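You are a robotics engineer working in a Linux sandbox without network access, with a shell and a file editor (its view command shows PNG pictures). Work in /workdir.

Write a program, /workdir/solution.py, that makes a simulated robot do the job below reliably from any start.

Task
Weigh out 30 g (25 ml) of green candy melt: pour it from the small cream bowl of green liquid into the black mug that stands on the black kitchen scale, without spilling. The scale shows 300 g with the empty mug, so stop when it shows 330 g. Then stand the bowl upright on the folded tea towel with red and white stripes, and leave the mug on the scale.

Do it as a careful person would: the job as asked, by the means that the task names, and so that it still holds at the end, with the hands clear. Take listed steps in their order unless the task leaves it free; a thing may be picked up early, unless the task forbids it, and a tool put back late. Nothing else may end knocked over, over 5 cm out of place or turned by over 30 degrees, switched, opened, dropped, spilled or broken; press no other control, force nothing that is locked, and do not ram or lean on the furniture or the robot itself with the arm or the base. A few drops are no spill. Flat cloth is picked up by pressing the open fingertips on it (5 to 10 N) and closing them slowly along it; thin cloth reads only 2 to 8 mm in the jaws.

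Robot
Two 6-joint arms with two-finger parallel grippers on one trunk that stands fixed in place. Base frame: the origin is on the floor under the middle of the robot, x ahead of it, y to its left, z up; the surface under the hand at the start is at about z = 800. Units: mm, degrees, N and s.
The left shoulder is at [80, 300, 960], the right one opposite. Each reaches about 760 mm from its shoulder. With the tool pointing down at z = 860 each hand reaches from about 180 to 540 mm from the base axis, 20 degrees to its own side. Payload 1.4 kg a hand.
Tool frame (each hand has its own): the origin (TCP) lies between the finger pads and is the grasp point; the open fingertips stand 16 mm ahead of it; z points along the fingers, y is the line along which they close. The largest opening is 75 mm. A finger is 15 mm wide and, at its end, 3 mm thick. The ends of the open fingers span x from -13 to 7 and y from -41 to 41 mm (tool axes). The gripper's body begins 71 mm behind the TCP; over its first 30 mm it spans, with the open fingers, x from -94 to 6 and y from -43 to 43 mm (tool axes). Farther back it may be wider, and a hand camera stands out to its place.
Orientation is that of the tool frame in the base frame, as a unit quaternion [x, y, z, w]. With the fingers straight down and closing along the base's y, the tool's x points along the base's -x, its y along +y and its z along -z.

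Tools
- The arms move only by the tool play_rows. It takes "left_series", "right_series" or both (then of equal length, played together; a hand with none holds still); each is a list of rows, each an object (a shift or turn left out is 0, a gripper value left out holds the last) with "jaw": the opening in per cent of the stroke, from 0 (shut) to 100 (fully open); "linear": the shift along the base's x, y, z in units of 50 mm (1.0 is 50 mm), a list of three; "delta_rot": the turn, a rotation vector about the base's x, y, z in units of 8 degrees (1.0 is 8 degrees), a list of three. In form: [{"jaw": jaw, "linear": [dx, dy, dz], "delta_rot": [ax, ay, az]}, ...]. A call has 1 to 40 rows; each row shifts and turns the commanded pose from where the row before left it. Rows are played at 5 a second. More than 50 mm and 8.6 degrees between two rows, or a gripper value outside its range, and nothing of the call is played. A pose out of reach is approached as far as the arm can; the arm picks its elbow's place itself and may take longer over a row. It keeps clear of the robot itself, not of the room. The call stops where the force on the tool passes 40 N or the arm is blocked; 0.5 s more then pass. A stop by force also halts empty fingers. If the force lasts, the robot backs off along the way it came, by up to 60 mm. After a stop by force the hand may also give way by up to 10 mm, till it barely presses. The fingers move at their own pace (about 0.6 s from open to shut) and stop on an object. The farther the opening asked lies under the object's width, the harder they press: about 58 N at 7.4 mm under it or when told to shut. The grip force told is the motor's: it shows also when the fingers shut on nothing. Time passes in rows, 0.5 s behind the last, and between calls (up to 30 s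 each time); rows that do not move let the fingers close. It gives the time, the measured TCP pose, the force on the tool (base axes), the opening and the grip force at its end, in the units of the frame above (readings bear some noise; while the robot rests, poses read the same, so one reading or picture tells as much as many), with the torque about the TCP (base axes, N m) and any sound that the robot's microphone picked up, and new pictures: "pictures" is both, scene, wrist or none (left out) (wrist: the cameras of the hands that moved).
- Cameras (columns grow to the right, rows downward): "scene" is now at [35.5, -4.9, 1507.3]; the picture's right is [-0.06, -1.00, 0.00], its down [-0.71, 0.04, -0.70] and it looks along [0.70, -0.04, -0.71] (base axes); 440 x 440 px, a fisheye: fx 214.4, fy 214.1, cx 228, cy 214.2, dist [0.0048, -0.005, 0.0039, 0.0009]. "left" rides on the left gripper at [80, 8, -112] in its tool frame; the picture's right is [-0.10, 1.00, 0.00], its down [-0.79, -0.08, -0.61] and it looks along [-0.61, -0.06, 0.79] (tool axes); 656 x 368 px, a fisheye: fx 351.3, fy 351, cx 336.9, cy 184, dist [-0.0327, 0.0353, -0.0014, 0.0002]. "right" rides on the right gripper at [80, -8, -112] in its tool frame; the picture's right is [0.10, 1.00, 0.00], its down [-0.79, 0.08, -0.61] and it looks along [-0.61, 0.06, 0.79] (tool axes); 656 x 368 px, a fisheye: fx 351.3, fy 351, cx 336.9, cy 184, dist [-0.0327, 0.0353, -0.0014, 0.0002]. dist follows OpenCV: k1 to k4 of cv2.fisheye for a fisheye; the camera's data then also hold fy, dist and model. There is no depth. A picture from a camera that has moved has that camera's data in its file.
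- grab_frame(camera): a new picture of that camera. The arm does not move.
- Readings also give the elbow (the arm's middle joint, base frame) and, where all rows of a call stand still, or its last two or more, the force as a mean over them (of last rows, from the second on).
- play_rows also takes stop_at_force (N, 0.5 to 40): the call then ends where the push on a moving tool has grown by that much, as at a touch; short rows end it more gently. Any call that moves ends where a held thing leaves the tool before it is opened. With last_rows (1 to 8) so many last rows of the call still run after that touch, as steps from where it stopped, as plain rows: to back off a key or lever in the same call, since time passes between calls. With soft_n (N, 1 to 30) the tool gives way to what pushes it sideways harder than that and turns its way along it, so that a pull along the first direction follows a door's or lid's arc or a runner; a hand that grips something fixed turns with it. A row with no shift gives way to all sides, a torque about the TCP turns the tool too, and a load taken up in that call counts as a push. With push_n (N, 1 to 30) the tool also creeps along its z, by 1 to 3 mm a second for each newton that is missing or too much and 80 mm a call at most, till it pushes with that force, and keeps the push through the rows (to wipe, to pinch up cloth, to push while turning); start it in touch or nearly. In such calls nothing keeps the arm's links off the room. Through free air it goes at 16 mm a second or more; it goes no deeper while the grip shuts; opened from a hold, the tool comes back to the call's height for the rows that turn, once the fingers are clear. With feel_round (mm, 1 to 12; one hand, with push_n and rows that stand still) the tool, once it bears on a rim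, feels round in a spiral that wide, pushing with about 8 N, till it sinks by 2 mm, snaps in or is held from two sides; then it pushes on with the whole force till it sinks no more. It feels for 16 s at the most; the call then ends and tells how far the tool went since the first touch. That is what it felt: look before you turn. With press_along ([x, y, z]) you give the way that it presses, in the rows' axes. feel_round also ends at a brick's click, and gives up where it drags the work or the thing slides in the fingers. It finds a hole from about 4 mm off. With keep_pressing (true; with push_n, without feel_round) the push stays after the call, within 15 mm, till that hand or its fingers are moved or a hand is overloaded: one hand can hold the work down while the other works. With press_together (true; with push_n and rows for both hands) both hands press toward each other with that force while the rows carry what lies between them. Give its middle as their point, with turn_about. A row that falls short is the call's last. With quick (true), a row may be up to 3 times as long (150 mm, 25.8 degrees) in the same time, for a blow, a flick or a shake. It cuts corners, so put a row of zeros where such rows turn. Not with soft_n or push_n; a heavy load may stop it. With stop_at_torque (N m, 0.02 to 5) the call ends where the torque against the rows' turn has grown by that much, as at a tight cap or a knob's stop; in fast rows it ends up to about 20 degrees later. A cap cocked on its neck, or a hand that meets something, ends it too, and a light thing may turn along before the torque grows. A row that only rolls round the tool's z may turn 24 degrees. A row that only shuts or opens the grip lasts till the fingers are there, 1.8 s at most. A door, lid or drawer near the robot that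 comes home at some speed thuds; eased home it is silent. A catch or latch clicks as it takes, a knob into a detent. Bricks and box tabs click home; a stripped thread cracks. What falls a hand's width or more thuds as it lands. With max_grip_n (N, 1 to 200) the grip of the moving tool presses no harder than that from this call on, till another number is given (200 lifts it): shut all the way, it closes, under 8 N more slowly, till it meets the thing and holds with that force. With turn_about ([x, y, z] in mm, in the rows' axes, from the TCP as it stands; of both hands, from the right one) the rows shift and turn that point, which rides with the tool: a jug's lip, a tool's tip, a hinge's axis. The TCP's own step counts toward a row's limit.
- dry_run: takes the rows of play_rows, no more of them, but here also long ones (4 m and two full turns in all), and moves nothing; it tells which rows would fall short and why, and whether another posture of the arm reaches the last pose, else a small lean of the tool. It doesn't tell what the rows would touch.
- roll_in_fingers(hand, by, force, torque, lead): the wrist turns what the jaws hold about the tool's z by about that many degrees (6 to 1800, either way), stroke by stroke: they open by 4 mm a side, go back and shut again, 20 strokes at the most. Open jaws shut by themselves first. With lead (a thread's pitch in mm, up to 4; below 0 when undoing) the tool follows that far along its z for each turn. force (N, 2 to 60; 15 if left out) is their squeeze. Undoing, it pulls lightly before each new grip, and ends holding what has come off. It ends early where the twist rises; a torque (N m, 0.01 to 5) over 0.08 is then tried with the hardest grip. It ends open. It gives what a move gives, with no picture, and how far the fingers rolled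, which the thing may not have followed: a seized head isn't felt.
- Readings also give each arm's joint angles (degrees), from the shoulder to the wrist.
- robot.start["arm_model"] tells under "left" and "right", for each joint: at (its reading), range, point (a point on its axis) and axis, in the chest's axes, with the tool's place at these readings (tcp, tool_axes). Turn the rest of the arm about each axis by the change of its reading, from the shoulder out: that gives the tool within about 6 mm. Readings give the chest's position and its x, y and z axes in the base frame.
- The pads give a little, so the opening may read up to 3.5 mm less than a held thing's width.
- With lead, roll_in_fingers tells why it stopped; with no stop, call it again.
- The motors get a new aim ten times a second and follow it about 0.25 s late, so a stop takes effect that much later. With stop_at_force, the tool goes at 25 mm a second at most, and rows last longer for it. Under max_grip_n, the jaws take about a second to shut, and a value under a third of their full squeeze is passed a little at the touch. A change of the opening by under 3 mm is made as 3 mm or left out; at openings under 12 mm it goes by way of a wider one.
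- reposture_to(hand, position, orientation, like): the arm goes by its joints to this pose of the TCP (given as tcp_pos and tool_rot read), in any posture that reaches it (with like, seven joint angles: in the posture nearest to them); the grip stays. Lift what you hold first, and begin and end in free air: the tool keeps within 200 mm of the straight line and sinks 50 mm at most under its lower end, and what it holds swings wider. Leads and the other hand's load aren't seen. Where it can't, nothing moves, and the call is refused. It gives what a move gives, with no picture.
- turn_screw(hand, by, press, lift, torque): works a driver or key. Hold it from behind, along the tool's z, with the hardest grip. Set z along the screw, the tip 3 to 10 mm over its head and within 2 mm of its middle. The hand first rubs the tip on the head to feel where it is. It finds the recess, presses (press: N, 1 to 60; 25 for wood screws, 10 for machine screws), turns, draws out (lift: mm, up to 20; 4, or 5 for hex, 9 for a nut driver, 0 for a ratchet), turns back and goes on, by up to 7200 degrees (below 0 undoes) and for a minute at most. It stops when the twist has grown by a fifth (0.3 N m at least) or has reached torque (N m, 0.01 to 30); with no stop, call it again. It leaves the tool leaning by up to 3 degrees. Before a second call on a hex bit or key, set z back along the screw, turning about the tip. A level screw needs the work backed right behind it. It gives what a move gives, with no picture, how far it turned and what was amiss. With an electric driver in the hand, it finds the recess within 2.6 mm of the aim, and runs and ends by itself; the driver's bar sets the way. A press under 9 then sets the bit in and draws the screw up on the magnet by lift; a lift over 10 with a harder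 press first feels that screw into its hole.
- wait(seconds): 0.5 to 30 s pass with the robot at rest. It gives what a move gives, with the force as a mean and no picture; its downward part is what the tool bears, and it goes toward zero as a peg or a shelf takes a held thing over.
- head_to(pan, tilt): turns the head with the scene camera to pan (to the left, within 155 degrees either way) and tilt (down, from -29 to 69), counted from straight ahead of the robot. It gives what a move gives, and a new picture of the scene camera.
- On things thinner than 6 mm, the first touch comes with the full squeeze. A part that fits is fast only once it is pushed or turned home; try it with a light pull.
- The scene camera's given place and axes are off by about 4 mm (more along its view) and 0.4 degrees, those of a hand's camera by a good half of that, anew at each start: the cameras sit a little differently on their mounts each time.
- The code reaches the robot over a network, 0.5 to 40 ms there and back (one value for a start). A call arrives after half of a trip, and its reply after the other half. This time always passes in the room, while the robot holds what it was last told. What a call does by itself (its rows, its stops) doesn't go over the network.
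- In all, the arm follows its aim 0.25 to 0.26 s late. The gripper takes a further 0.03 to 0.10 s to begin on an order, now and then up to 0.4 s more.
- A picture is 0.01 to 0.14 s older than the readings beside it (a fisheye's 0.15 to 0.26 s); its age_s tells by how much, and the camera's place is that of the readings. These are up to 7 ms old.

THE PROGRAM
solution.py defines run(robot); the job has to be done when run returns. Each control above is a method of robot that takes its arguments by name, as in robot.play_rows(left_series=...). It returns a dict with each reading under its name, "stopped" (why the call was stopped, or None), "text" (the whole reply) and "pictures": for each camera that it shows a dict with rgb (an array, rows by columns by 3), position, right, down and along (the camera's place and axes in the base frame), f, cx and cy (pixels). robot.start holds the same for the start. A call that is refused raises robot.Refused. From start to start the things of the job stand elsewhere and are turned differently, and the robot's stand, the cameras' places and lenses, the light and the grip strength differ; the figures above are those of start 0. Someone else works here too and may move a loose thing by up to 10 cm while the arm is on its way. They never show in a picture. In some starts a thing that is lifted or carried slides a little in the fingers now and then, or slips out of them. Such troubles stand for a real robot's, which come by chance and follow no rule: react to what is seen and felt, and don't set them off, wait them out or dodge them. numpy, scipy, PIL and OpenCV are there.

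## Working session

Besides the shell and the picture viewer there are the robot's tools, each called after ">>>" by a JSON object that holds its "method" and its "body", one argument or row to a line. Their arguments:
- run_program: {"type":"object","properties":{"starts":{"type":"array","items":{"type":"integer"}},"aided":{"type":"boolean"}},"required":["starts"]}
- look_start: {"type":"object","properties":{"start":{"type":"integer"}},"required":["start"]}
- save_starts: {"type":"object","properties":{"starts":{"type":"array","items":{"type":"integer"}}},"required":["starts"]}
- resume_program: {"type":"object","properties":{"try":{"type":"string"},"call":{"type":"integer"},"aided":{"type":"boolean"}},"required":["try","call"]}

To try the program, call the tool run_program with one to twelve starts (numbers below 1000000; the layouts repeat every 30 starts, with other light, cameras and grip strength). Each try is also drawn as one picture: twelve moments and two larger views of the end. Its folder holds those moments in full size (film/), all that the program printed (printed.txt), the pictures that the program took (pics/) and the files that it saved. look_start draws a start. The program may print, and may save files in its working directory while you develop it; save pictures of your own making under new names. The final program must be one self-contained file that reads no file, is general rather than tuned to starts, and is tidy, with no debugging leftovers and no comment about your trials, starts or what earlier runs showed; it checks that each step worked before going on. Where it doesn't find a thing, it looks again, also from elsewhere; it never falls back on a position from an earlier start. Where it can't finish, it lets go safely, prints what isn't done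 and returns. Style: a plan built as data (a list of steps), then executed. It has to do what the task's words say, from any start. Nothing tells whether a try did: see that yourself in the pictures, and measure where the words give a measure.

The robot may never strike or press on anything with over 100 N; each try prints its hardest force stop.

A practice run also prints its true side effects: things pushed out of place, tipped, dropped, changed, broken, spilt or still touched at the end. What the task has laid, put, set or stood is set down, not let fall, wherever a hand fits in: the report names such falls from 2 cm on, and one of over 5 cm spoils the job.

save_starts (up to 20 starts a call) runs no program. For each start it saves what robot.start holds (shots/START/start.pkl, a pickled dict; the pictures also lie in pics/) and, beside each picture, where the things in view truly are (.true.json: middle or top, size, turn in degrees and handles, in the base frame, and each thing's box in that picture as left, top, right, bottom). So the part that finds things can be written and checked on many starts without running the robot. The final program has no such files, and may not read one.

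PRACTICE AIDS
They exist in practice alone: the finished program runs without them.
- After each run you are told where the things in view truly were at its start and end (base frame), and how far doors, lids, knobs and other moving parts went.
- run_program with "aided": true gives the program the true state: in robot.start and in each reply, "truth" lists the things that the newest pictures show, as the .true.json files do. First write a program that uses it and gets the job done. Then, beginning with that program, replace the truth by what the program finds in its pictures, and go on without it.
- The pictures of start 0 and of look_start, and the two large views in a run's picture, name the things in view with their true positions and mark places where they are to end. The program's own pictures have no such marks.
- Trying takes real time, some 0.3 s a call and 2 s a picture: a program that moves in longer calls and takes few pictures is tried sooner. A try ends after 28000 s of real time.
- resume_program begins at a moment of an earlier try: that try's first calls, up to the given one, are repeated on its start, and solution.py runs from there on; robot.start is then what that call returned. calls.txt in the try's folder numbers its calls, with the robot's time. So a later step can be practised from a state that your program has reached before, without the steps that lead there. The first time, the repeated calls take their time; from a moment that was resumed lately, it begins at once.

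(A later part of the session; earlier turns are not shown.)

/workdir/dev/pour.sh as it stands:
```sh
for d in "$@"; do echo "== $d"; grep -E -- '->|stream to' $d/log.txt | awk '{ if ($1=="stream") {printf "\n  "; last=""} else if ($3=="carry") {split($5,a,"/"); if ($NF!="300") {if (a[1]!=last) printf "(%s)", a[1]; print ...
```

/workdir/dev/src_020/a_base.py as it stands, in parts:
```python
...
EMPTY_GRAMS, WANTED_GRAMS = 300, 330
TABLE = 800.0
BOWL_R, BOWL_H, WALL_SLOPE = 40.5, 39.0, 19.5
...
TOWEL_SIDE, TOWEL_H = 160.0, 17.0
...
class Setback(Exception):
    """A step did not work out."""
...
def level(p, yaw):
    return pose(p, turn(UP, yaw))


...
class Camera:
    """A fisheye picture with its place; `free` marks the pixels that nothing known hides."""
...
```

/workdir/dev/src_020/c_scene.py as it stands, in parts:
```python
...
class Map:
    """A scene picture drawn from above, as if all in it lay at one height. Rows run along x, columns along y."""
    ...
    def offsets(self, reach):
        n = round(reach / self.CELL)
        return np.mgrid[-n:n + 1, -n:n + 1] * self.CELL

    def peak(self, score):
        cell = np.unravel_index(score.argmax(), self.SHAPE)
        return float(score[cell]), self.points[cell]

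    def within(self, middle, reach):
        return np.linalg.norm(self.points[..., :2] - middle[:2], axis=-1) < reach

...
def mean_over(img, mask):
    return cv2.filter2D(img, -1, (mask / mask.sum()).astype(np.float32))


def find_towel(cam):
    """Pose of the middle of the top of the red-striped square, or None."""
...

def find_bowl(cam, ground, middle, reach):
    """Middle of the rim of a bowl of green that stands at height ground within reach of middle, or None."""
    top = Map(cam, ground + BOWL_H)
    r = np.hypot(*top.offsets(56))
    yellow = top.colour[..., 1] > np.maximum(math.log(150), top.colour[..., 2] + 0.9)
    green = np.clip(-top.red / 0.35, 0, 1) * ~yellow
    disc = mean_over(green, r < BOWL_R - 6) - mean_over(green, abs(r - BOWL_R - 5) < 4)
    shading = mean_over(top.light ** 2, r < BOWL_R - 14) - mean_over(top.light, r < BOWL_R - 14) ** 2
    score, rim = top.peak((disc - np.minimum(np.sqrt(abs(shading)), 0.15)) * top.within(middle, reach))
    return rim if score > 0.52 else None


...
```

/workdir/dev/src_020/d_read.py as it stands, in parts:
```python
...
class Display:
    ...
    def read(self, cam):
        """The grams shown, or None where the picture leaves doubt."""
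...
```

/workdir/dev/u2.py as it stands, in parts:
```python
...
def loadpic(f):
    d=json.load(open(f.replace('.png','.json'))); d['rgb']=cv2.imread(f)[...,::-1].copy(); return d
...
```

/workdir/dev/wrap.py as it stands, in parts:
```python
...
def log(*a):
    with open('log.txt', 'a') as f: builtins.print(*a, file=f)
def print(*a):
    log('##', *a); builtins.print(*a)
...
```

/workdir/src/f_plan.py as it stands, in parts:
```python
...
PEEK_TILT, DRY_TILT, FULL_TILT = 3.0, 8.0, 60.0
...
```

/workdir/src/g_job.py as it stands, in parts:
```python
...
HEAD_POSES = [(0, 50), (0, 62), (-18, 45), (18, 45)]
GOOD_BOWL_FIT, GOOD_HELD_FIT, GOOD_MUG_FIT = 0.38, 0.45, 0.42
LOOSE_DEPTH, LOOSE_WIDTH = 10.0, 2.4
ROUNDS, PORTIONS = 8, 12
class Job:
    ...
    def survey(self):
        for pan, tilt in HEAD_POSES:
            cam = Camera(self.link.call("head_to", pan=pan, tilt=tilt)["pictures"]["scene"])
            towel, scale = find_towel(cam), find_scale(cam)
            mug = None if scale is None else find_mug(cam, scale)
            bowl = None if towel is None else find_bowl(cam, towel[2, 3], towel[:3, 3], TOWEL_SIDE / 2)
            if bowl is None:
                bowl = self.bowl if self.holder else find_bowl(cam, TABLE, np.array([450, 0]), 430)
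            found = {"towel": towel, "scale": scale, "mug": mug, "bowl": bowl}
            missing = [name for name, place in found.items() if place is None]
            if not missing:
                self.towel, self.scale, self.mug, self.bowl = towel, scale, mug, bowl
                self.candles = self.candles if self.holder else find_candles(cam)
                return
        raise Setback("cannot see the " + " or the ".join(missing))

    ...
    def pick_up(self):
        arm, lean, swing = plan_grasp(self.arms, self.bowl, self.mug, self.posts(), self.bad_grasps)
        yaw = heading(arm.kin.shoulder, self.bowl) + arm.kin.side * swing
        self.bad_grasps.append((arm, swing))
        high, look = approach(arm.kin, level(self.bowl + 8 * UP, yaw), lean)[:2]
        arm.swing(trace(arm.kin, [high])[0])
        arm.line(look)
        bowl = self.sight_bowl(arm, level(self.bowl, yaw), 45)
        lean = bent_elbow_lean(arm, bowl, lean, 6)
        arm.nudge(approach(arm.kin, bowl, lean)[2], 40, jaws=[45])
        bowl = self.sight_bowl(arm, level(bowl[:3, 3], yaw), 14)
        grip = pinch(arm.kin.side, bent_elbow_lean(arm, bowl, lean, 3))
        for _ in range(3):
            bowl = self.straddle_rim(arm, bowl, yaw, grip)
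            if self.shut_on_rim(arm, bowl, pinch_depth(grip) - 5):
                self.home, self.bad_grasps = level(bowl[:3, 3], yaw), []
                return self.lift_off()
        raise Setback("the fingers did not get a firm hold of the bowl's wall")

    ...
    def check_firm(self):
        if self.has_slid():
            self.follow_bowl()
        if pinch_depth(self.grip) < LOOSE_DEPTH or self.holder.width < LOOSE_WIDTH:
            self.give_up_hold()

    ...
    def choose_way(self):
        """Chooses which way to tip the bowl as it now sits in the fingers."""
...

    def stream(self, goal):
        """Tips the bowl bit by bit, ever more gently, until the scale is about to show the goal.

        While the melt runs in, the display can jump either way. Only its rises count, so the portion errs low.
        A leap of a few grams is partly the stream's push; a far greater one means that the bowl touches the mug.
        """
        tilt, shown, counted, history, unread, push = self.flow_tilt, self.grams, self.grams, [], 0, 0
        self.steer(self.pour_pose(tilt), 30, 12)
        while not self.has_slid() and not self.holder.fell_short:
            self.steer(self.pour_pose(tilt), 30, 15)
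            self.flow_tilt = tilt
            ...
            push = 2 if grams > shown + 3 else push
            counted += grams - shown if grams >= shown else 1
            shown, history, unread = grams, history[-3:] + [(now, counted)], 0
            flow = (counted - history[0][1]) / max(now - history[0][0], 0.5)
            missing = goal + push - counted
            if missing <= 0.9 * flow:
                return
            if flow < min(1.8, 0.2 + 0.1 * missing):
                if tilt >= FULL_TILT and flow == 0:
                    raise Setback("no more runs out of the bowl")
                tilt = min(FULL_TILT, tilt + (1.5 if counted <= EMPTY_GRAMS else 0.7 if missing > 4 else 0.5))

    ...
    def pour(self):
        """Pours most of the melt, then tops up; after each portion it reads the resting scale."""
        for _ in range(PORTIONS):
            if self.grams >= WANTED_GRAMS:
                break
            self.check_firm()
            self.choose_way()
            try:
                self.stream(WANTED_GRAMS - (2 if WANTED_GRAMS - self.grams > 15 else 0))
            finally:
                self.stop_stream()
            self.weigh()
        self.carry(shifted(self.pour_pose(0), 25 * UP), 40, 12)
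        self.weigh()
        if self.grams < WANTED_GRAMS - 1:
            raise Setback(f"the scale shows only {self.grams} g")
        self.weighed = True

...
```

```bash
cd /workdir; bash dev/pour.sh runs/022* runs/021* 2>/dev/null | cut -c1-900
```

```text
== runs/022_start135
[300] [300] 
  [300] [300] 
  (23.0)302 (23.7)303 (24.4)306 308 309 311 312 (25.1)312 (25.8)314 (26.5)315 (27.2)316 318 319 320 320 (27.9)321 (28.6)322 (29.3)323 324 325 326 326 327 328 [324] [324] 
  [324] [324] 
  [324] [324] 
  (16.8)324 (17.5)324 (18.2)324 (18.9)324 (19.6)324 (20.3)324 (21.0)324 (21.7)324 (22.4)324 (23.1)324 (23.8)324 (24.5)324 (25.2)324 (25.9)324 (26.6)324 (27.3)325 (28.0)330 [326] [326] 
  (26.5)327 (27.0)327 (27.5)327 (28.0)328 (28.5)333 [330] [330] [330] [330] 
== runs/022_start148
[300] [300] 
  (29.0)305 310 311 312 313 (29.7)313 (30.4)315 (31.1)317 319 320 321 321 (31.8)322 (32.5)323 (33.2)325 326 327 328 328 328 (33.7)328 (34.2)329 329 330 [325] [325] 
  (32.7)325 (33.4)325 (34.1)325 (34.8)327 331 [327] [327] 
  (33.3)327 (33.8)327 (34.3)327 (34.8)327 (35.3)327 (35.8)327 (36.3)328 (36.8)328 (37.3)329 330 [331] [331] [331] [331] 
== runs/022_start152
[300] [300] 
  (29.0)304 (29.7)310 313 314 315 316 (30.4)316 (31.1)318 (31.8)320 322 324 324 325 325 (32.5)325 (33.2)326 (33.7)327 328 328 324 324 324 324 (34.2)324 (34.7)330 [326] [326] 
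  (33.2)326 (33.7)326 (34.2)326 (34.7)326 (35.2)331 [327] [327] 
  (33.7)327 (34.2)327 (34.7)327 (35.2)327 (35.7)327 (36.2)328 (36.7)329 329 330 [331] [331] [331] [331] 
== runs/022_start163
[300] [300] 
  (26.0)301 (26.7)303 (27.4)305 307 310 311 312 313 (28.1)314 (28.8)314 (29.5)315 (30.2)316 (30.9)317 (31.6)319 320 322 323 324 325 325 326 327 327 328 [324] [324] 
  (30.1)324 (30.8)324 (31.5)324 (32.2)324 (32.9)324 (33.6)330 [326] [326] 
  [326] [326] 
  (30.6)326 (31.1)326 (31.6)326 (32.1)326 (32.6)326 (33.1)326 (33.6)326 (34.1)327 (34.6)332 [329] [329] 
  (33.1)329 (33.6)333 [329] [329] 
  (32.1)329 (32.6)329 (33.1)329 (33.6)329 (34.1)329 (34.6)329 (35.1)329 (35.6)330 [330] [330] [330] [330] 
== runs/022_start164
[300] [300] 
  (23.0)301 (23.7)303 (24.4)305 307 308 310 311 (25.1)312 (25.8)313 (26.5)314 (27.2)315 (27.9)317 318 319 320 321 322 323 323 324 325 325 326 327 327 327 328 [324] [324] 
  (26.4)324 (27.1)324 (27.8)324 (28.5)324 (29.2)324 (29.9)324 (30.6)324 (31.3)324 (32.0)324 (32.7)324 (33.4)324 (34.1)330 [327] [327] 
  (32.6)328 (33.1)328 (33.6)333 [329] [329] 
  (32.1)329 (32.6)329 (33.1)329 (33.6)329 (34.1)329 (34.6)329 (35.1)329 (35.6)329 (36.1)329 (36.6)329 (37.1)329 (37.6)329 (38.1)329 (38.6)336 [334] [334] [334] [334] 
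== runs/022_start170
[300] [300] 
  [302] [302] 
  (24.5)302 (25.2)302 (25.9)302 (26.6)302 (27.3)303 (28.0)305 (28.7)308 310 312 312 (29.4)313 (30.1)315 (30.8)318 319 320 321 321 (31.5)322 (32.2)323 325 326 326 326 (32.7)322 327 [323] [323] 
  [323] [323] 
  [323] [323] 
  (28.2)323 (28.9)323 (29.6)323 (30.3)323 (31.0)323 (31.7)323 (32.4)323 (33.1)329 330 [325] [325] 
  [325] [325] 
  (30.1)325 (30.8)325 (31.5)325 (32.2)325 (32.9)325 (33.6)325 (34.3)329 331 [326] [326] 
  (32.8)326 (33.3)326 (33.8)326 (34.3)326 (34.8)327 (35.3)327 (35.8)328 329 329 330 [330] [330] [330] [330] 
== runs/022_start61
[300] [300] 
  (26.0)301 [304] [304] 
  (24.5)307 (25.2)307 (25.9)306 (26.6)308 (27.3)309 (28.0)310 (28.7)311 (29.4)312 (30.1)314 315 316 317 318 319 319 (30.8)320 (31.5)321 322 322 323 323 (32.0)324 325 325 326 [322] [322] 
  (30.5)322 (31.2)323 328 329 329 329 (31.7)330 (32.2)331 331 332 [328] [328] 
  (30.7)328 (31.2)328 (31.7)328 (32.2)328 (32.7)328 (33.2)329 333 [330] [330] [330] [330] 
== runs/021_start1
```

```bash
cd /workdir; grep -n -A45 'stream to' runs/022_start164/log.txt | tail -75 | cut -c1-170
```

```text
110-163 t233.6 carry tilt 27.9/27.5 err [0.9 0.3 1.9] sag [ 7.7  2.7 10.5] w 4.3 q4 113 -> 326
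111-165 t234.5 carry tilt 27.9/27.5 err [1.  0.4 1.9] sag [ 7.7  2.7 10.5] w 4.3 q4 113 -> 327
112-167 t235.4 carry tilt 27.9/27.5 err [1.  0.4 2. ] sag [ 7.7  2.7 10.5] w 4.3 q4 113 -> 327
113-169 t236.3 carry tilt 27.9/27.5 err [1.  0.4 2. ] sag [ 7.7  2.7 10.5] w 4.3 q4 113 -> 327
114-171 t237.2 carry tilt 27.9/27.5 err [1.  0.7 1.9] sag [ 7.7  2.7 10.5] w 4.3 q4 113 -> 328
115-173 t238.9 carry tilt 11.9/12.6 err [3.6 0.9 0.6] sag [5.5 2.1 9.8] w 4.3 q4 113
116-176 -> 324
117-178 -> 324
118-178 way back 0
119:stream to 330
120-180 t249.0 carry tilt 26.4/25.9 err [1.  0.8 1.1] sag [5.5 2.1 9.8] w 4.3 q4 113 -> 324
121-182 t249.9 carry tilt 27.1/26.5 err [0.9 0.6 1.2] sag [5.5 2.1 9.8] w 4.3 q4 113 -> 324
122-184 t250.8 carry tilt 27.8/27.2 err [0.2 1.3 1.3] sag [5.5 2.1 9.8] w 4.3 q4 114 -> 324
123-186 t251.7 carry tilt 28.5/28.0 err [-0.5  0.   1.1] sag [5.5 2.1 9.8] w 4.3 q4 113 -> 324
124-188 t252.6 carry tilt 29.2/28.7 err [-1.   0.5  1. ] sag [5.5 2.1 9.8] w 4.3 q4 113 -> 324
125-190 t253.5 carry tilt 29.9/29.2 err [-1.1  0.4  1.1] sag [5.5 2.1 9.8] w 4.3 q4 114 -> 324
126-192 t254.4 carry tilt 30.6/30.2 err [-0.9  0.1  1.6] sag [5.5 2.1 9.8] w 4.3 q4 113 -> 324
127-194 t255.3 carry tilt 31.3/30.8 err [-1.1  0.2  1.8] sag [5.5 2.1 9.8] w 4.3 q4 113 -> 324
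128-196 t256.2 carry tilt 32.0/31.7 err [-1.5 -0.1  1.4] sag [5.5 2.1 9.8] w 4.3 q4 113 -> 324
129-198 t257.1 carry tilt 32.7/32.3 err [-1.5 -0.3  2. ] sag [5.5 2.1 9.8] w 4.3 q4 113 -> 324
130-200 t257.9 carry tilt 33.4/33.0 err [-1.4  0.3  1.3] sag [5.5 2.1 9.8] w 4.3 q4 113 -> 324
131-202 t258.8 carry tilt 34.1/33.9 err [-1.   0.1  1.6] sag [5.5 2.1 9.8] w 4.3 q4 113 -> 330
132-204 t260.5 carry tilt 18.1/19.0 err [ 1.5  1.6 -0.2] sag [5.5 2.1 9.8] w 4.3 q4 113
133-207 -> 327
134-209 -> 327
135-209 way back 0
136:stream to 330
137-211 t270.7 carry tilt 32.6/32.2 err [-1.4 -0.2  2.3] sag [5.5 2.1 9.8] w 4.3 q4 113 -> 328
138-213 t271.6 carry tilt 33.1/32.8 err [-1.1  0.   2.6] sag [5.5 2.1 9.8] w 4.3 q4 113 -> 328
139-215 t272.5 carry tilt 33.6/33.3 err [-1.2 -0.   3. ] sag [5.9 2.1 8. ] w 4.3 q4 113 -> 333
140-217 t274.2 carry tilt 17.6/18.5 err [ 1.1  0.7 -1.7] sag [5.9 2.1 8. ] w 4.3 q4 114
141-220 -> 329
142-222 -> 329
143-222 way back 0
144:stream to 330
145-224 t284.3 carry tilt 32.1/31.7 err [-0.9 -0.3  1.3] sag [5.9 2.1 8. ] w 4.3 q4 113 -> 329
146-226 t285.2 carry tilt 32.6/31.7 err [-0.9 -0.5  1.4] sag [5.9 2.1 8. ] w 4.3 q4 113 -> 329
147-228 t286.1 carry tilt 33.1/32.7 err [-0.6  0.6  1. ] sag [5.9 2.1 8. ] w 4.3 q4 113 -> 329
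148-230 t287.1 carry tilt 33.6/33.4 err [-0.5 -0.   0.4] sag [5.9 2.1 8. ] w 4.3 q4 113 -> 329
149-232 t288.0 carry tilt 34.1/33.6 err [-0.4 -0.2  0.4] sag [5.9 2.1 8. ] w 4.3 q4 113 -> 329
150-234 t288.8 carry tilt 34.6/34.4 err [-0.6 -0.1  0.6] sag [5.9 2.1 8. ] w 4.3 q4 113 -> 329
151-236 t289.7 carry tilt 35.1/34.5 err [-0.7 -0.2  0.4] sag [5.9 2.1 8. ] w 4.3 q4 113 -> 329
152-238 t290.6 carry tilt 35.6/35.3 err [-0.5 -0.8  0.1] sag [5.9 2.1 8. ] w 4.3 q4 113 -> 329
153-240 t291.5 carry tilt 36.1/35.9 err [-0.8 -0.3  0.5] sag [5.9 2.1 8. ] w 4.3 q4 113 -> 329
154-242 t292.3 carry tilt 36.6/35.8 err [-0.9 -0.4  0.6] sag [5.9 2.1 8. ] w 4.3 q4 113 -> 329
155-244 t293.2 carry tilt 37.1/36.7 err [-1.  -0.5  0. ] sag [5.9 2.1 8. ] w 4.3 q4 113 -> 329
156-246 t294.1 carry tilt 37.6/37.2 err [-1.2 -0.4  0.8] sag [5.9 2.1 8. ] w 4.3 q4 113 -> 329
157-248 t294.9 carry tilt 38.1/38.0 err [-1.  -0.6  0.5] sag [5.9 2.1 8. ] w 4.3 q4 113 -> 329
158-250 t295.8 carry tilt 38.6/38.1 err [-1.2 -0.3  0.5] sag [5.9 2.1 8. ] w 4.3 q4 113 -> 336
159-252 t297.5 carry tilt 22.6/23.3 err [ 0.7  1.  -3.3] sag [5.3 1.4 9.6] w 4.3 q4 113
160-255 -> 334
161-257 -> 334
162-258 t307.9 carry tilt 0.0/1.9 err [ 0.2 -1.2  1. ] sag [5.3 1.4 9.6] w 4.3 q4 113
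163-260 -> 334
164-262 -> 334
165-263 swing left p [ 301.5  396.4 1006.9] lag [-1.5  3.6 -6.9] q4 105 w 74.5 F [-1.5, -3.1, -3.7]
166-266 t319 HELD fit 0.55 w 4.3 depth 18.7 lean 38.6 slope 19.0 tilt 1.8 d [-1.5 -0.1  0.4] [([418.0, -178.0, 975.0], 98.0, 3)]
167-267 t327.1 carry tilt 0.0/1.5 err [-2.  -6.8  0.5] sag [1.4 4.2 7.4] w 4.0 q4 66
168-269 t328 HELD fit 0.43 w 4.0 depth 17.0 lean 34.2 slope 19.4 tilt 3.1 d [ 3.6  3.  -2.1] [([360.0, 179.0, 971.0], 120.0, 5)]
169-270 t331.5 carry tilt 0.0/1.4 err [-0.9 -2.   4.7] sag [2.  5.4 4.4] w 3.6 q4 81
170-273 t333 HELD fit 0.56 w 3.6 depth 16.6 lean 28.3 slope 18.1 tilt 8.6 d [ 3.8  3.  -1.7] [([364.0, 184.0, 890.0], 120.0, 10)]
171-274 t335.0 carry tilt 0.0/1.2 err [-2.7  0.5 -0.9] sag [2.  5.4 4.4] w 3.6 q4 72
172-275 line right p [363.3 151.6 881.3] lag [4.6 5.7 3.3] q4 72 w 3.6 F [-1.4, -0.1, -0.1]
173-276 line right p [364.2 153.4 879.5] lag [3.7 3.9 1.1] q4 72 w 3.6 F [3.4, 4.2, 0.4]
174-277 line right p [364.9 153.6 876.9] lag [ 3.   3.7 -0.3] q4 72 w 3.6 F [0.3, 0.2, 0.6]
175-278 line right p [364.4 153.3 872.3] lag [3.5 4.  0.3] q4 73 w 3.6 F [-0.7, 0.7, 0.8]
176-279 line right p [364.6 153.4 868.1] lag [3.3 3.9 0.5] q4 74 w 3.6 F [0.4, 0.9, 0.5]
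177-280 line right p [364.7 154.1 864.8] lag [ 3.2  3.2 -0.2] q4 74 w 3.6 F [-2.7, -2.8, 0.5]
178-281 line right p [365.3 155.2 864.3] lag [ 2.6  2.1 -3.7] q4 74 w 3.6 F [1.0, 0.7, 1.7]
179-282 line right p [366.3 156.2 864.3] lag [ 1.6  1.1 -7.7] q4 74 w 3.6 F [3.1, 4.5, 3.3]
180-283 set_jaws right p [366.  156.2 864.6] lag [ 1.9  1.1 -8. ] q4 74 w 33.1 F [0.3, 0.6, 0.2]
181-286 swing right p [ 300.6 -400.6  999. ] lag [-0.6  0.6  1. ] q4 106 w 33.1 F [2.1, 0.0, 1.6]
182-287 set_jaws right p [ 300.3 -400.7  998.9] lag [-0.3  0.7  1.1] q4 106 w 74.9 F [1.0, -1.1, 1.1]
183-288 survey bowl [356. 182. 856.] mug [ 406. -150.  913.] towel [352.8 185.5 817. ] scale [ 390. -150.  818.] [[873.0, 115.0, 989.0, 38.0], [711.0, -193.0, 949.0, 38.0
184-## Not as asked: the scale shows 334 g, more than 330 g.
```

```bash
cd /workdir; ls runs | tr '\n' ' '; cat > dev/t40.py <<'E'
import glob,re,sys
for d in sorted(glob.glob('runs/0*')):
    try: L=open(d+'/log.txt').read().splitlines()
    except: continue
    out=[];rest=None;i=0;cur=None
    for l in L:
        if l.startswith('stream to'):
            cur=dict(start=rest,shown=[],tilts=[]);out.append(cur)
        elif '->' in l:
            v=l.split()[-1]
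            if 'carry' in l and cur is not None:
                m=re.search(r'tilt ([\d.]+)/',l)
                if m: cur['shown'].append(v);cur['tilts'].append(float(m.group(1)))
            else:
                rest=v
                if cur is not None and cur['shown']: cur['end']=v
    s=''
    for c in out:
        if c['shown']:
            s+=' | %s>%s>%s @%.1f'%(c['start'],','.join(c['shown'][-3:]),c.get('end'),c['tilts'][-1])
    if s: print(d[5:],s)
E
python3 dev/t40.py | cut -c1-330
```

```text
003_start0 004_start0 005_start0 005_start12 005_start2 005_start20 006_start1 007_start1 007_start14 008_start1 009_start1 010_start1 011_start1 012_start1 012_start12 012_start2 012_start20 013_start12 013_start2 014_start1 014_start2 015_start2 015_start23 015_start26 016_start102 016_start31 016_start32 016_start42 016_start61 016_start62 016_start72 016_start91 017_start10 017_start13 017_start3 017_start31 017_start4 017_start5 017_start50 017_start53 017_start61 017_start7 017_start72 017_start8 018_start13 019_start10 019_start12 019_start26 019_start53 019_start61 020_start126 020_start129 020_start131 020_start135 020_start136 020_start138 020_start141 020_start144 020_start145 020_start148 020_start26 020_start61 021_start1 022_start135 022_start148 022_start152 022_start163 022_start164 022_start170 022_start61 020_start126  | 300>316,317,322>317 @32.6 | 317>329,329,330>325 @34.6 | 325>325,325,329>326 @35.2 | 326>326,326,330>327 @35.7 | 327>327,329,332>328 @37.7 | 328>328,328,330>329 @38.2 | 329>329,329,331>330 @38.7
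020_start129  | 300>323,324,325>321 @31.5 | 321>321,325,328>324 @32.8 | 324>324,325,330>327 @34.1 | 327>328,328,334>331 @36.1
020_start131  | 300>317,317,318>317 @28.6 | 317>329,329,330>326 @29.9 | 326>326,327,332>328 @31.9 | 328>328,328,333>330 @32.4
020_start136  | 300>323,324,325>322 @31.2 | 322>328,329,330>326 @33.6 | 326>326,326,329>328 @34.1 | 328>328,328,333>331 @39.1
020_start138  | 300>300>300 @8.0 | 300>315,316,317>314 @32.6 | 314>325,325,326>322 @34.9 | 322>322,322,328>325 @36.9 | 325>325,325,330>328 @38.2 | 328>329,329,330>330 @39.2
020_start141  | 300>300,300,300>300 @12.5 | 300>324,325,321>321 @29.6 | 321>321,327,328>324 @31.6 | 324>324,325,331>327 @33.6 | 327>327,327,332>328 @33.6 | 328>329,329,330>331 @34.6
020_start144  | 300>323,322,324>320 @31.0 | 320>323,322,323>323 @32.3 | 323>323,324,329>326 @34.2 | 326>326,326,330>327 @34.2 | 327>329,329,330>330 @36.7
020_start145  | 300>304,307,308>308 @23.6 | 308>325,325,326>322 @27.3 | 322>327,328,329>326 @30.0 | 326>326,326,332>327 @31.5 | 327>328,328,333>329 @31.0 | 329>329,329,334>331 @32.5
020_start148  | 300>341>300 @8.0 | 300>362>300 @8.0 | 300>422>300 @8.0 | 300>368>300 @8.0 | 300>458>300 @8.0 | 300>420>300 @8.0 | 300>400>300 @8.0 | 300>459>300 @8.0 | 300>444>300 @8.0 | 300>449>300 @8.0 | 300>456>300 @8.0 | 300>382>300 @8.0 | 300>454>300 @8.0 | 300>456>300 @8.0 | 300>319,415>300 @8.7 | 300>413>300 @8.0 | 300>36
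020_start26  | 300>324,325,326>323 @28.6 | 323>323,327,329>326 @32.5 | 326>326,326,331>327 @32.5 | 327>327,327,332>328 @32.0 | 328>328,329,333>329 @33.5 | 329>329,330>330 @32.5
020_start61  | 300>300,300,300>300 @18.5 | 300>324,325,326>321 @31.5 | 321>321,322,328>324 @33.4 | 324>324,325,330>326 @34.0 | 326>326,330>326 @33.0 | 327>327,327,332>328 @42.5 | 328>328,328,332>328 @42.0 | 328>328,328,333>330 @46.0
022_start135  | 300>300>300 @8.0 | 300>326,327,328>324 @29.3 | 324>324,325,330>326 @28.0 | 326>327,328,333>330 @28.5
022_start148  | 300>329,329,330>325 @34.2 | 325>325,327,331>327 @34.8 | 327>328,329,330>331 @37.3
022_start152  | 300>324,324,330>326 @34.7 | 326>326,326,331>327 @35.2 | 327>329,329,330>331 @36.7
022_start163  | 300>327,327,328>324 @31.6 | 324>324,324,330>326 @33.6 | 326>326,327,332>329 @34.6 | 329>329,333>329 @33.6 | 329>329,329,330>330 @35.6
022_start164  | 300>327,327,328>324 @27.9 | 324>324,324,330>327 @34.1 | 327>328,328,333>329 @33.6 | 329>329,329,336>334 @38.6
022_start170  | 300>300,300,300>302 @26.0 | 302>326,322,327>323 @32.7 | 323>323,329,330>325 @33.1 | 325>325,329,331>326 @34.3 | 326>329,329,330>330 @35.8
022_start61  | 300>300,300,301>304 @26.0 | 304>325,325,326>322 @32.0 | 322>331,331,332>328 @32.2 | 328>328,329,333>330 @33.2
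```

```bash
cd /workdir; cp -r src dev/src_022; python3 - <<'E'
import re
p='src/g_job.py'; s=open(p).read()
def rep(a,b):
    global s
    assert s.count(a)==1,(a,s.count(a)); s=s.replace(a,b)
rep("GOOD_BOWL_FIT, GOOD_HELD_FIT, GOOD_MUG_FIT = 0.38, 0.45, 0.42","GOOD_BOWL_FIT, GOOD_HELD_FIT, GOOD_MUG_FIT = 0.3, 0.45, 0.42")
rep("level(bowl[:3, 3], yaw), 14)","level(bowl[:3, 3], yaw), 20)")
rep("find_bowl(cam, towel[2, 3], towel[:3, 3], TOWEL_SIDE / 2)","find_bowl(cam, towel[2, 3], towel[:3, 3], TOWEL_SIDE / 2, 0.25)")
rep("find_bowl(cam, TABLE, np.array([450, 0]), 430)","find_bowl(cam, TABLE, np.array([450, 0]), 430, 0.52)")
rep('''    def stream(self, goal):
        """Tips the bowl bit by bit, ever more gently, until the scale is about to show the goal.
''','''    def stream(self, goal, most_tilt):
        """Tips the bowl bit by bit until the scale is about to show the goal; gives True if nothing runs at most_tilt.
''')
rep('''                if tilt >= FULL_TILT and flow == 0:
                    raise Setback("no more runs out of the bowl")
                tilt = min(FULL_TILT, tilt +''','''                if tilt >= most_tilt and flow == 0:
                    return True
                tilt = min(most_tilt, tilt +''')
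rep('''        """Pours most of the melt, then tops up; after each portion it reads the resting scale."""
        for _ in range(PORTIONS):
            if self.grams >= WANTED_GRAMS:
                break
            self.check_firm()
            self.choose_way()
            try:
                self.stream(WANTED_GRAMS - (2 if WANTED_GRAMS - self.grams > 15 else 0))
            finally:
''','''        """Pours most of the melt, then tops up; after each portion it reads the resting scale.

        Melt that is held back at the lip comes in a gush, so the bowl is not tipped much farther for the last gram.
        """
        dry = False
        for _ in range(PORTIONS):
            missing = WANTED_GRAMS - self.grams
            if missing <= 0 or dry:
                break
            self.check_firm()
            self.choose_way()
            try:
                dry = self.stream(WANTED_GRAMS - (2 if missing > 15 else 0), self.flow_tilt + 4 if missing == 1 else FULL_TILT)
            finally:
''')
open(p,'w').write(s)
p='src/c_scene.py'; s=open(p).read()
rep("def find_bowl(cam, ground, middle, reach):","def find_bowl(cam, ground, middle, reach, least_score):")
rep("return rim if score > 0.52 else None","return rim if score > least_score else None")
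open(p,'w').write(s)
E
dev/build.sh dev/wrap.py; cat dev/v6.py; ls shots | tr '\n' ' '
```

```text
1483 solution.py
exec(open('/workdir/dev/u2.py').read())
ims=[]
def score(cam,ground,middle,reach):
    top = Map(cam, ground + BOWL_H)
    r = np.hypot(*top.offsets(56))
    yellow = top.colour[..., 1] > np.maximum(math.log(150), top.colour[..., 2] + 0.9)
    green = np.clip(-top.red / 0.35, 0, 1) * ~yellow
    disc = mean_over(green, r < BOWL_R - 6) - mean_over(green, abs(r - BOWL_R - 5) < 4)
    shading = mean_over(top.light ** 2, r < BOWL_R - 14) - mean_over(top.light, r < BOWL_R - 14) ** 2
    return top.peak((disc - np.minimum(np.sqrt(abs(shading)), 0.15)) * top.within(middle, reach))[0], top.peak(disc * top.within(middle, reach))[0]
for run in sys.argv[1:]:
    for f in sorted(glob.glob(f'runs/{run}/pics/*_scene.png'),key=lambda f:int(f.split('/')[-1].split('_')[0]))[::-1]:
        cam=Camera(loadpic(f))
        if abs(cam.R[1,2])<0.05 and abs(cam.R[2,2]+0.766)<0.03: break
    tw=find_towel(cam); t=world(int(run.split('start')[1]))[2]; c=cam.project(t).astype(int)
    im=cv2.resize(cam.rgb[c[1]-45:c[1]+35,c[0]-40:c[0]+40],None,fx=2.6,fy=2.6,interpolation=cv2.INTER_CUBIC)
    s=score(cam,817,t,80); s0=score(Camera(loadpic(f'runs/{run}/pics/000_scene.png')),817,t,80)
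    cv2.putText(im,'%s %.2f %.2f %s'%(run[9:],*s,tw is not None),(3,14),0,0.5,(255,255,255),1); ims.append(im); print(run,'%.2f %.2f  empty %.2f %.2f'%(*s,*s0),tw is not None)
sheet(ims,6)
0 1 10 11 12 13 14 15 16 17 18 19 2 20 21 22 23 24 25 26 27 28 29 3 4 5 6 7 8 9 
```

```bash
cd /workdir; cat dev/u2.py | head -40; cat > dev/t41.py <<'E'
exec(open('/workdir/dev/u2.py').read())
def score(cam,ground,middle,reach):
    top = Map(cam, ground + BOWL_H)
    r = np.hypot(*top.offsets(56))
    yellow = top.colour[..., 1] > np.maximum(math.log(150), top.colour[..., 2] + 0.9)
    green = np.clip(-top.red / 0.35, 0, 1) * ~yellow
    disc = mean_over(green, r < BOWL_R - 6) - mean_over(green, abs(r - BOWL_R - 5) < 4)
    shading = mean_over(top.light ** 2, r < BOWL_R - 14) - mean_over(top.light, r < BOWL_R - 14) ** 2
    return top.peak((disc - np.minimum(np.sqrt(abs(shading)), 0.15)) * top.within(middle, reach))[0]
out=[]
for f in sorted(glob.glob('shots/*/pics/*_scene.png'))+sorted(glob.glob('runs/*/pics/000_scene.png')):
    cam=Camera(loadpic(f)); tw=find_towel(cam)
    if tw is None: print(f,'no towel'); continue
    out.append((round(score(cam,817,tw[:3,3],80),2),f))
print(sorted(out)[-8:],len(out))
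E
python3 dev/t41.py
```

```text
import pickle, json, glob, sys, os
for f in sorted(glob.glob('/workdir/src/[a-z]_*.py')): exec(compile(open(f).read(),f,'exec'))
np.set_printoptions(precision=1, suppress=True, linewidth=170)
def shot(s): return pickle.load(open(f'/workdir/shots/{s%30}/start.pkl','rb'))
def truth(s):
    t={}
    for c in ['scene','left','right']:
        for x in json.load(open(f'/workdir/shots/{s%30}/pics/000_{c}.true.json'))['things']: t[x['name']]=x
    return t
def loadpic(f):
    d=json.load(open(f.replace('.png','.json'))); d['rgb']=cv2.imread(f)[...,::-1].copy(); return d
def rep(run,n): return pickle.load(open(f'/workdir/runs/{run}/rep{n:03d}.pkl','rb'))
def sheet(ims,cols,sc=1.0,out='/workdir/v/m.png',gamma=1.0):
    h=max(i.shape[0] for i in ims); w=max(i.shape[1] for i in ims)
    ims=[cv2.copyMakeBorder(np.ascontiguousarray(i),0,h-i.shape[0],0,w-i.shape[1],cv2.BORDER_CONSTANT) for i in ims]
    while len(ims)%cols: ims.append(ims[0]*0)
    m=np.vstack([np.hstack(ims[i:i+cols]) for i in range(0,len(ims),cols)])
    m=(255*(m/255.)**gamma).astype(np.uint8)
    cv2.imwrite(out,cv2.resize(m,None,fx=sc,fy=sc,interpolation=cv2.INTER_AREA if sc<1 else cv2.INTER_CUBIC)[...,::-1])
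def draw_fit(cam,T,outline,half=(110,80),z=2,text=''):
    c=cam.project(T[:3,3]-10*T[:3,2])
    M=np.array([[z,0,z*(half[0]-c[0])],[0,z,z*(half[1]-c[1])]])
    im=cv2.warpAffine(cam.rgb,M,(2*half[0]*z,2*half[1]*z),flags=cv2.INTER_CUBIC)
    for _,uv,n,k in drawn(cam,T,outline):
        for p,g in zip(uv,sample(cam.free,uv)>0.9):
            x=M@[p[0],p[1],1]; cv2.circle(im,(int(round(x[0])),int(round(x[1]))),1,(0,255,255) if g else (255,0,255),-1)
    cv2.putText(im,text,(3,14),0,0.5,(255,255,255),1)
    return im
if os.path.exists('/workdir/v/m.png'): os.remove('/workdir/v/m.png')
class Fake:
    def __init__(s,st): s.start=st
def world(s):
    T=truth(s); bowl=np.array(T['small bowl']['centre']); bowl[2]=839; mug=np.array(T['mug']['centre'])+[0,19,0]; mug[2]=913
    towel=np.array(T['folded tea towel']['centre']); towel[2]=817
    return bowl,mug,towel
def rpose(r,h): return pose(r[h+'_tcp_pos'],Rot.from_quat(r[h+'_tool_rot']).as_matrix())
_m={}
def oldcam(run,n):
    r=rep(run,n); h=[k for k in r['pictures']][0]; s=int(run.split('start')[1]); st=shot(s)
    if (run,h) not in _m:
[(-0.0, 'shots/3/pics/000_scene.png'), (-0.0, 'shots/4/pics/000_scene.png'), (-0.0, 'shots/5/pics/000_scene.png'), (-0.0, 'shots/6/pics/000_scene.png'), (-0.0, 'shots/7/pics/000_scene.png'), (-0.0, 'shots/8/pics/000_scene.png'), (-0.0, 'shots/9/pics/000_scene.png'), (0.01, 'runs/022_start170/pics/000_scene.png')] 97
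```

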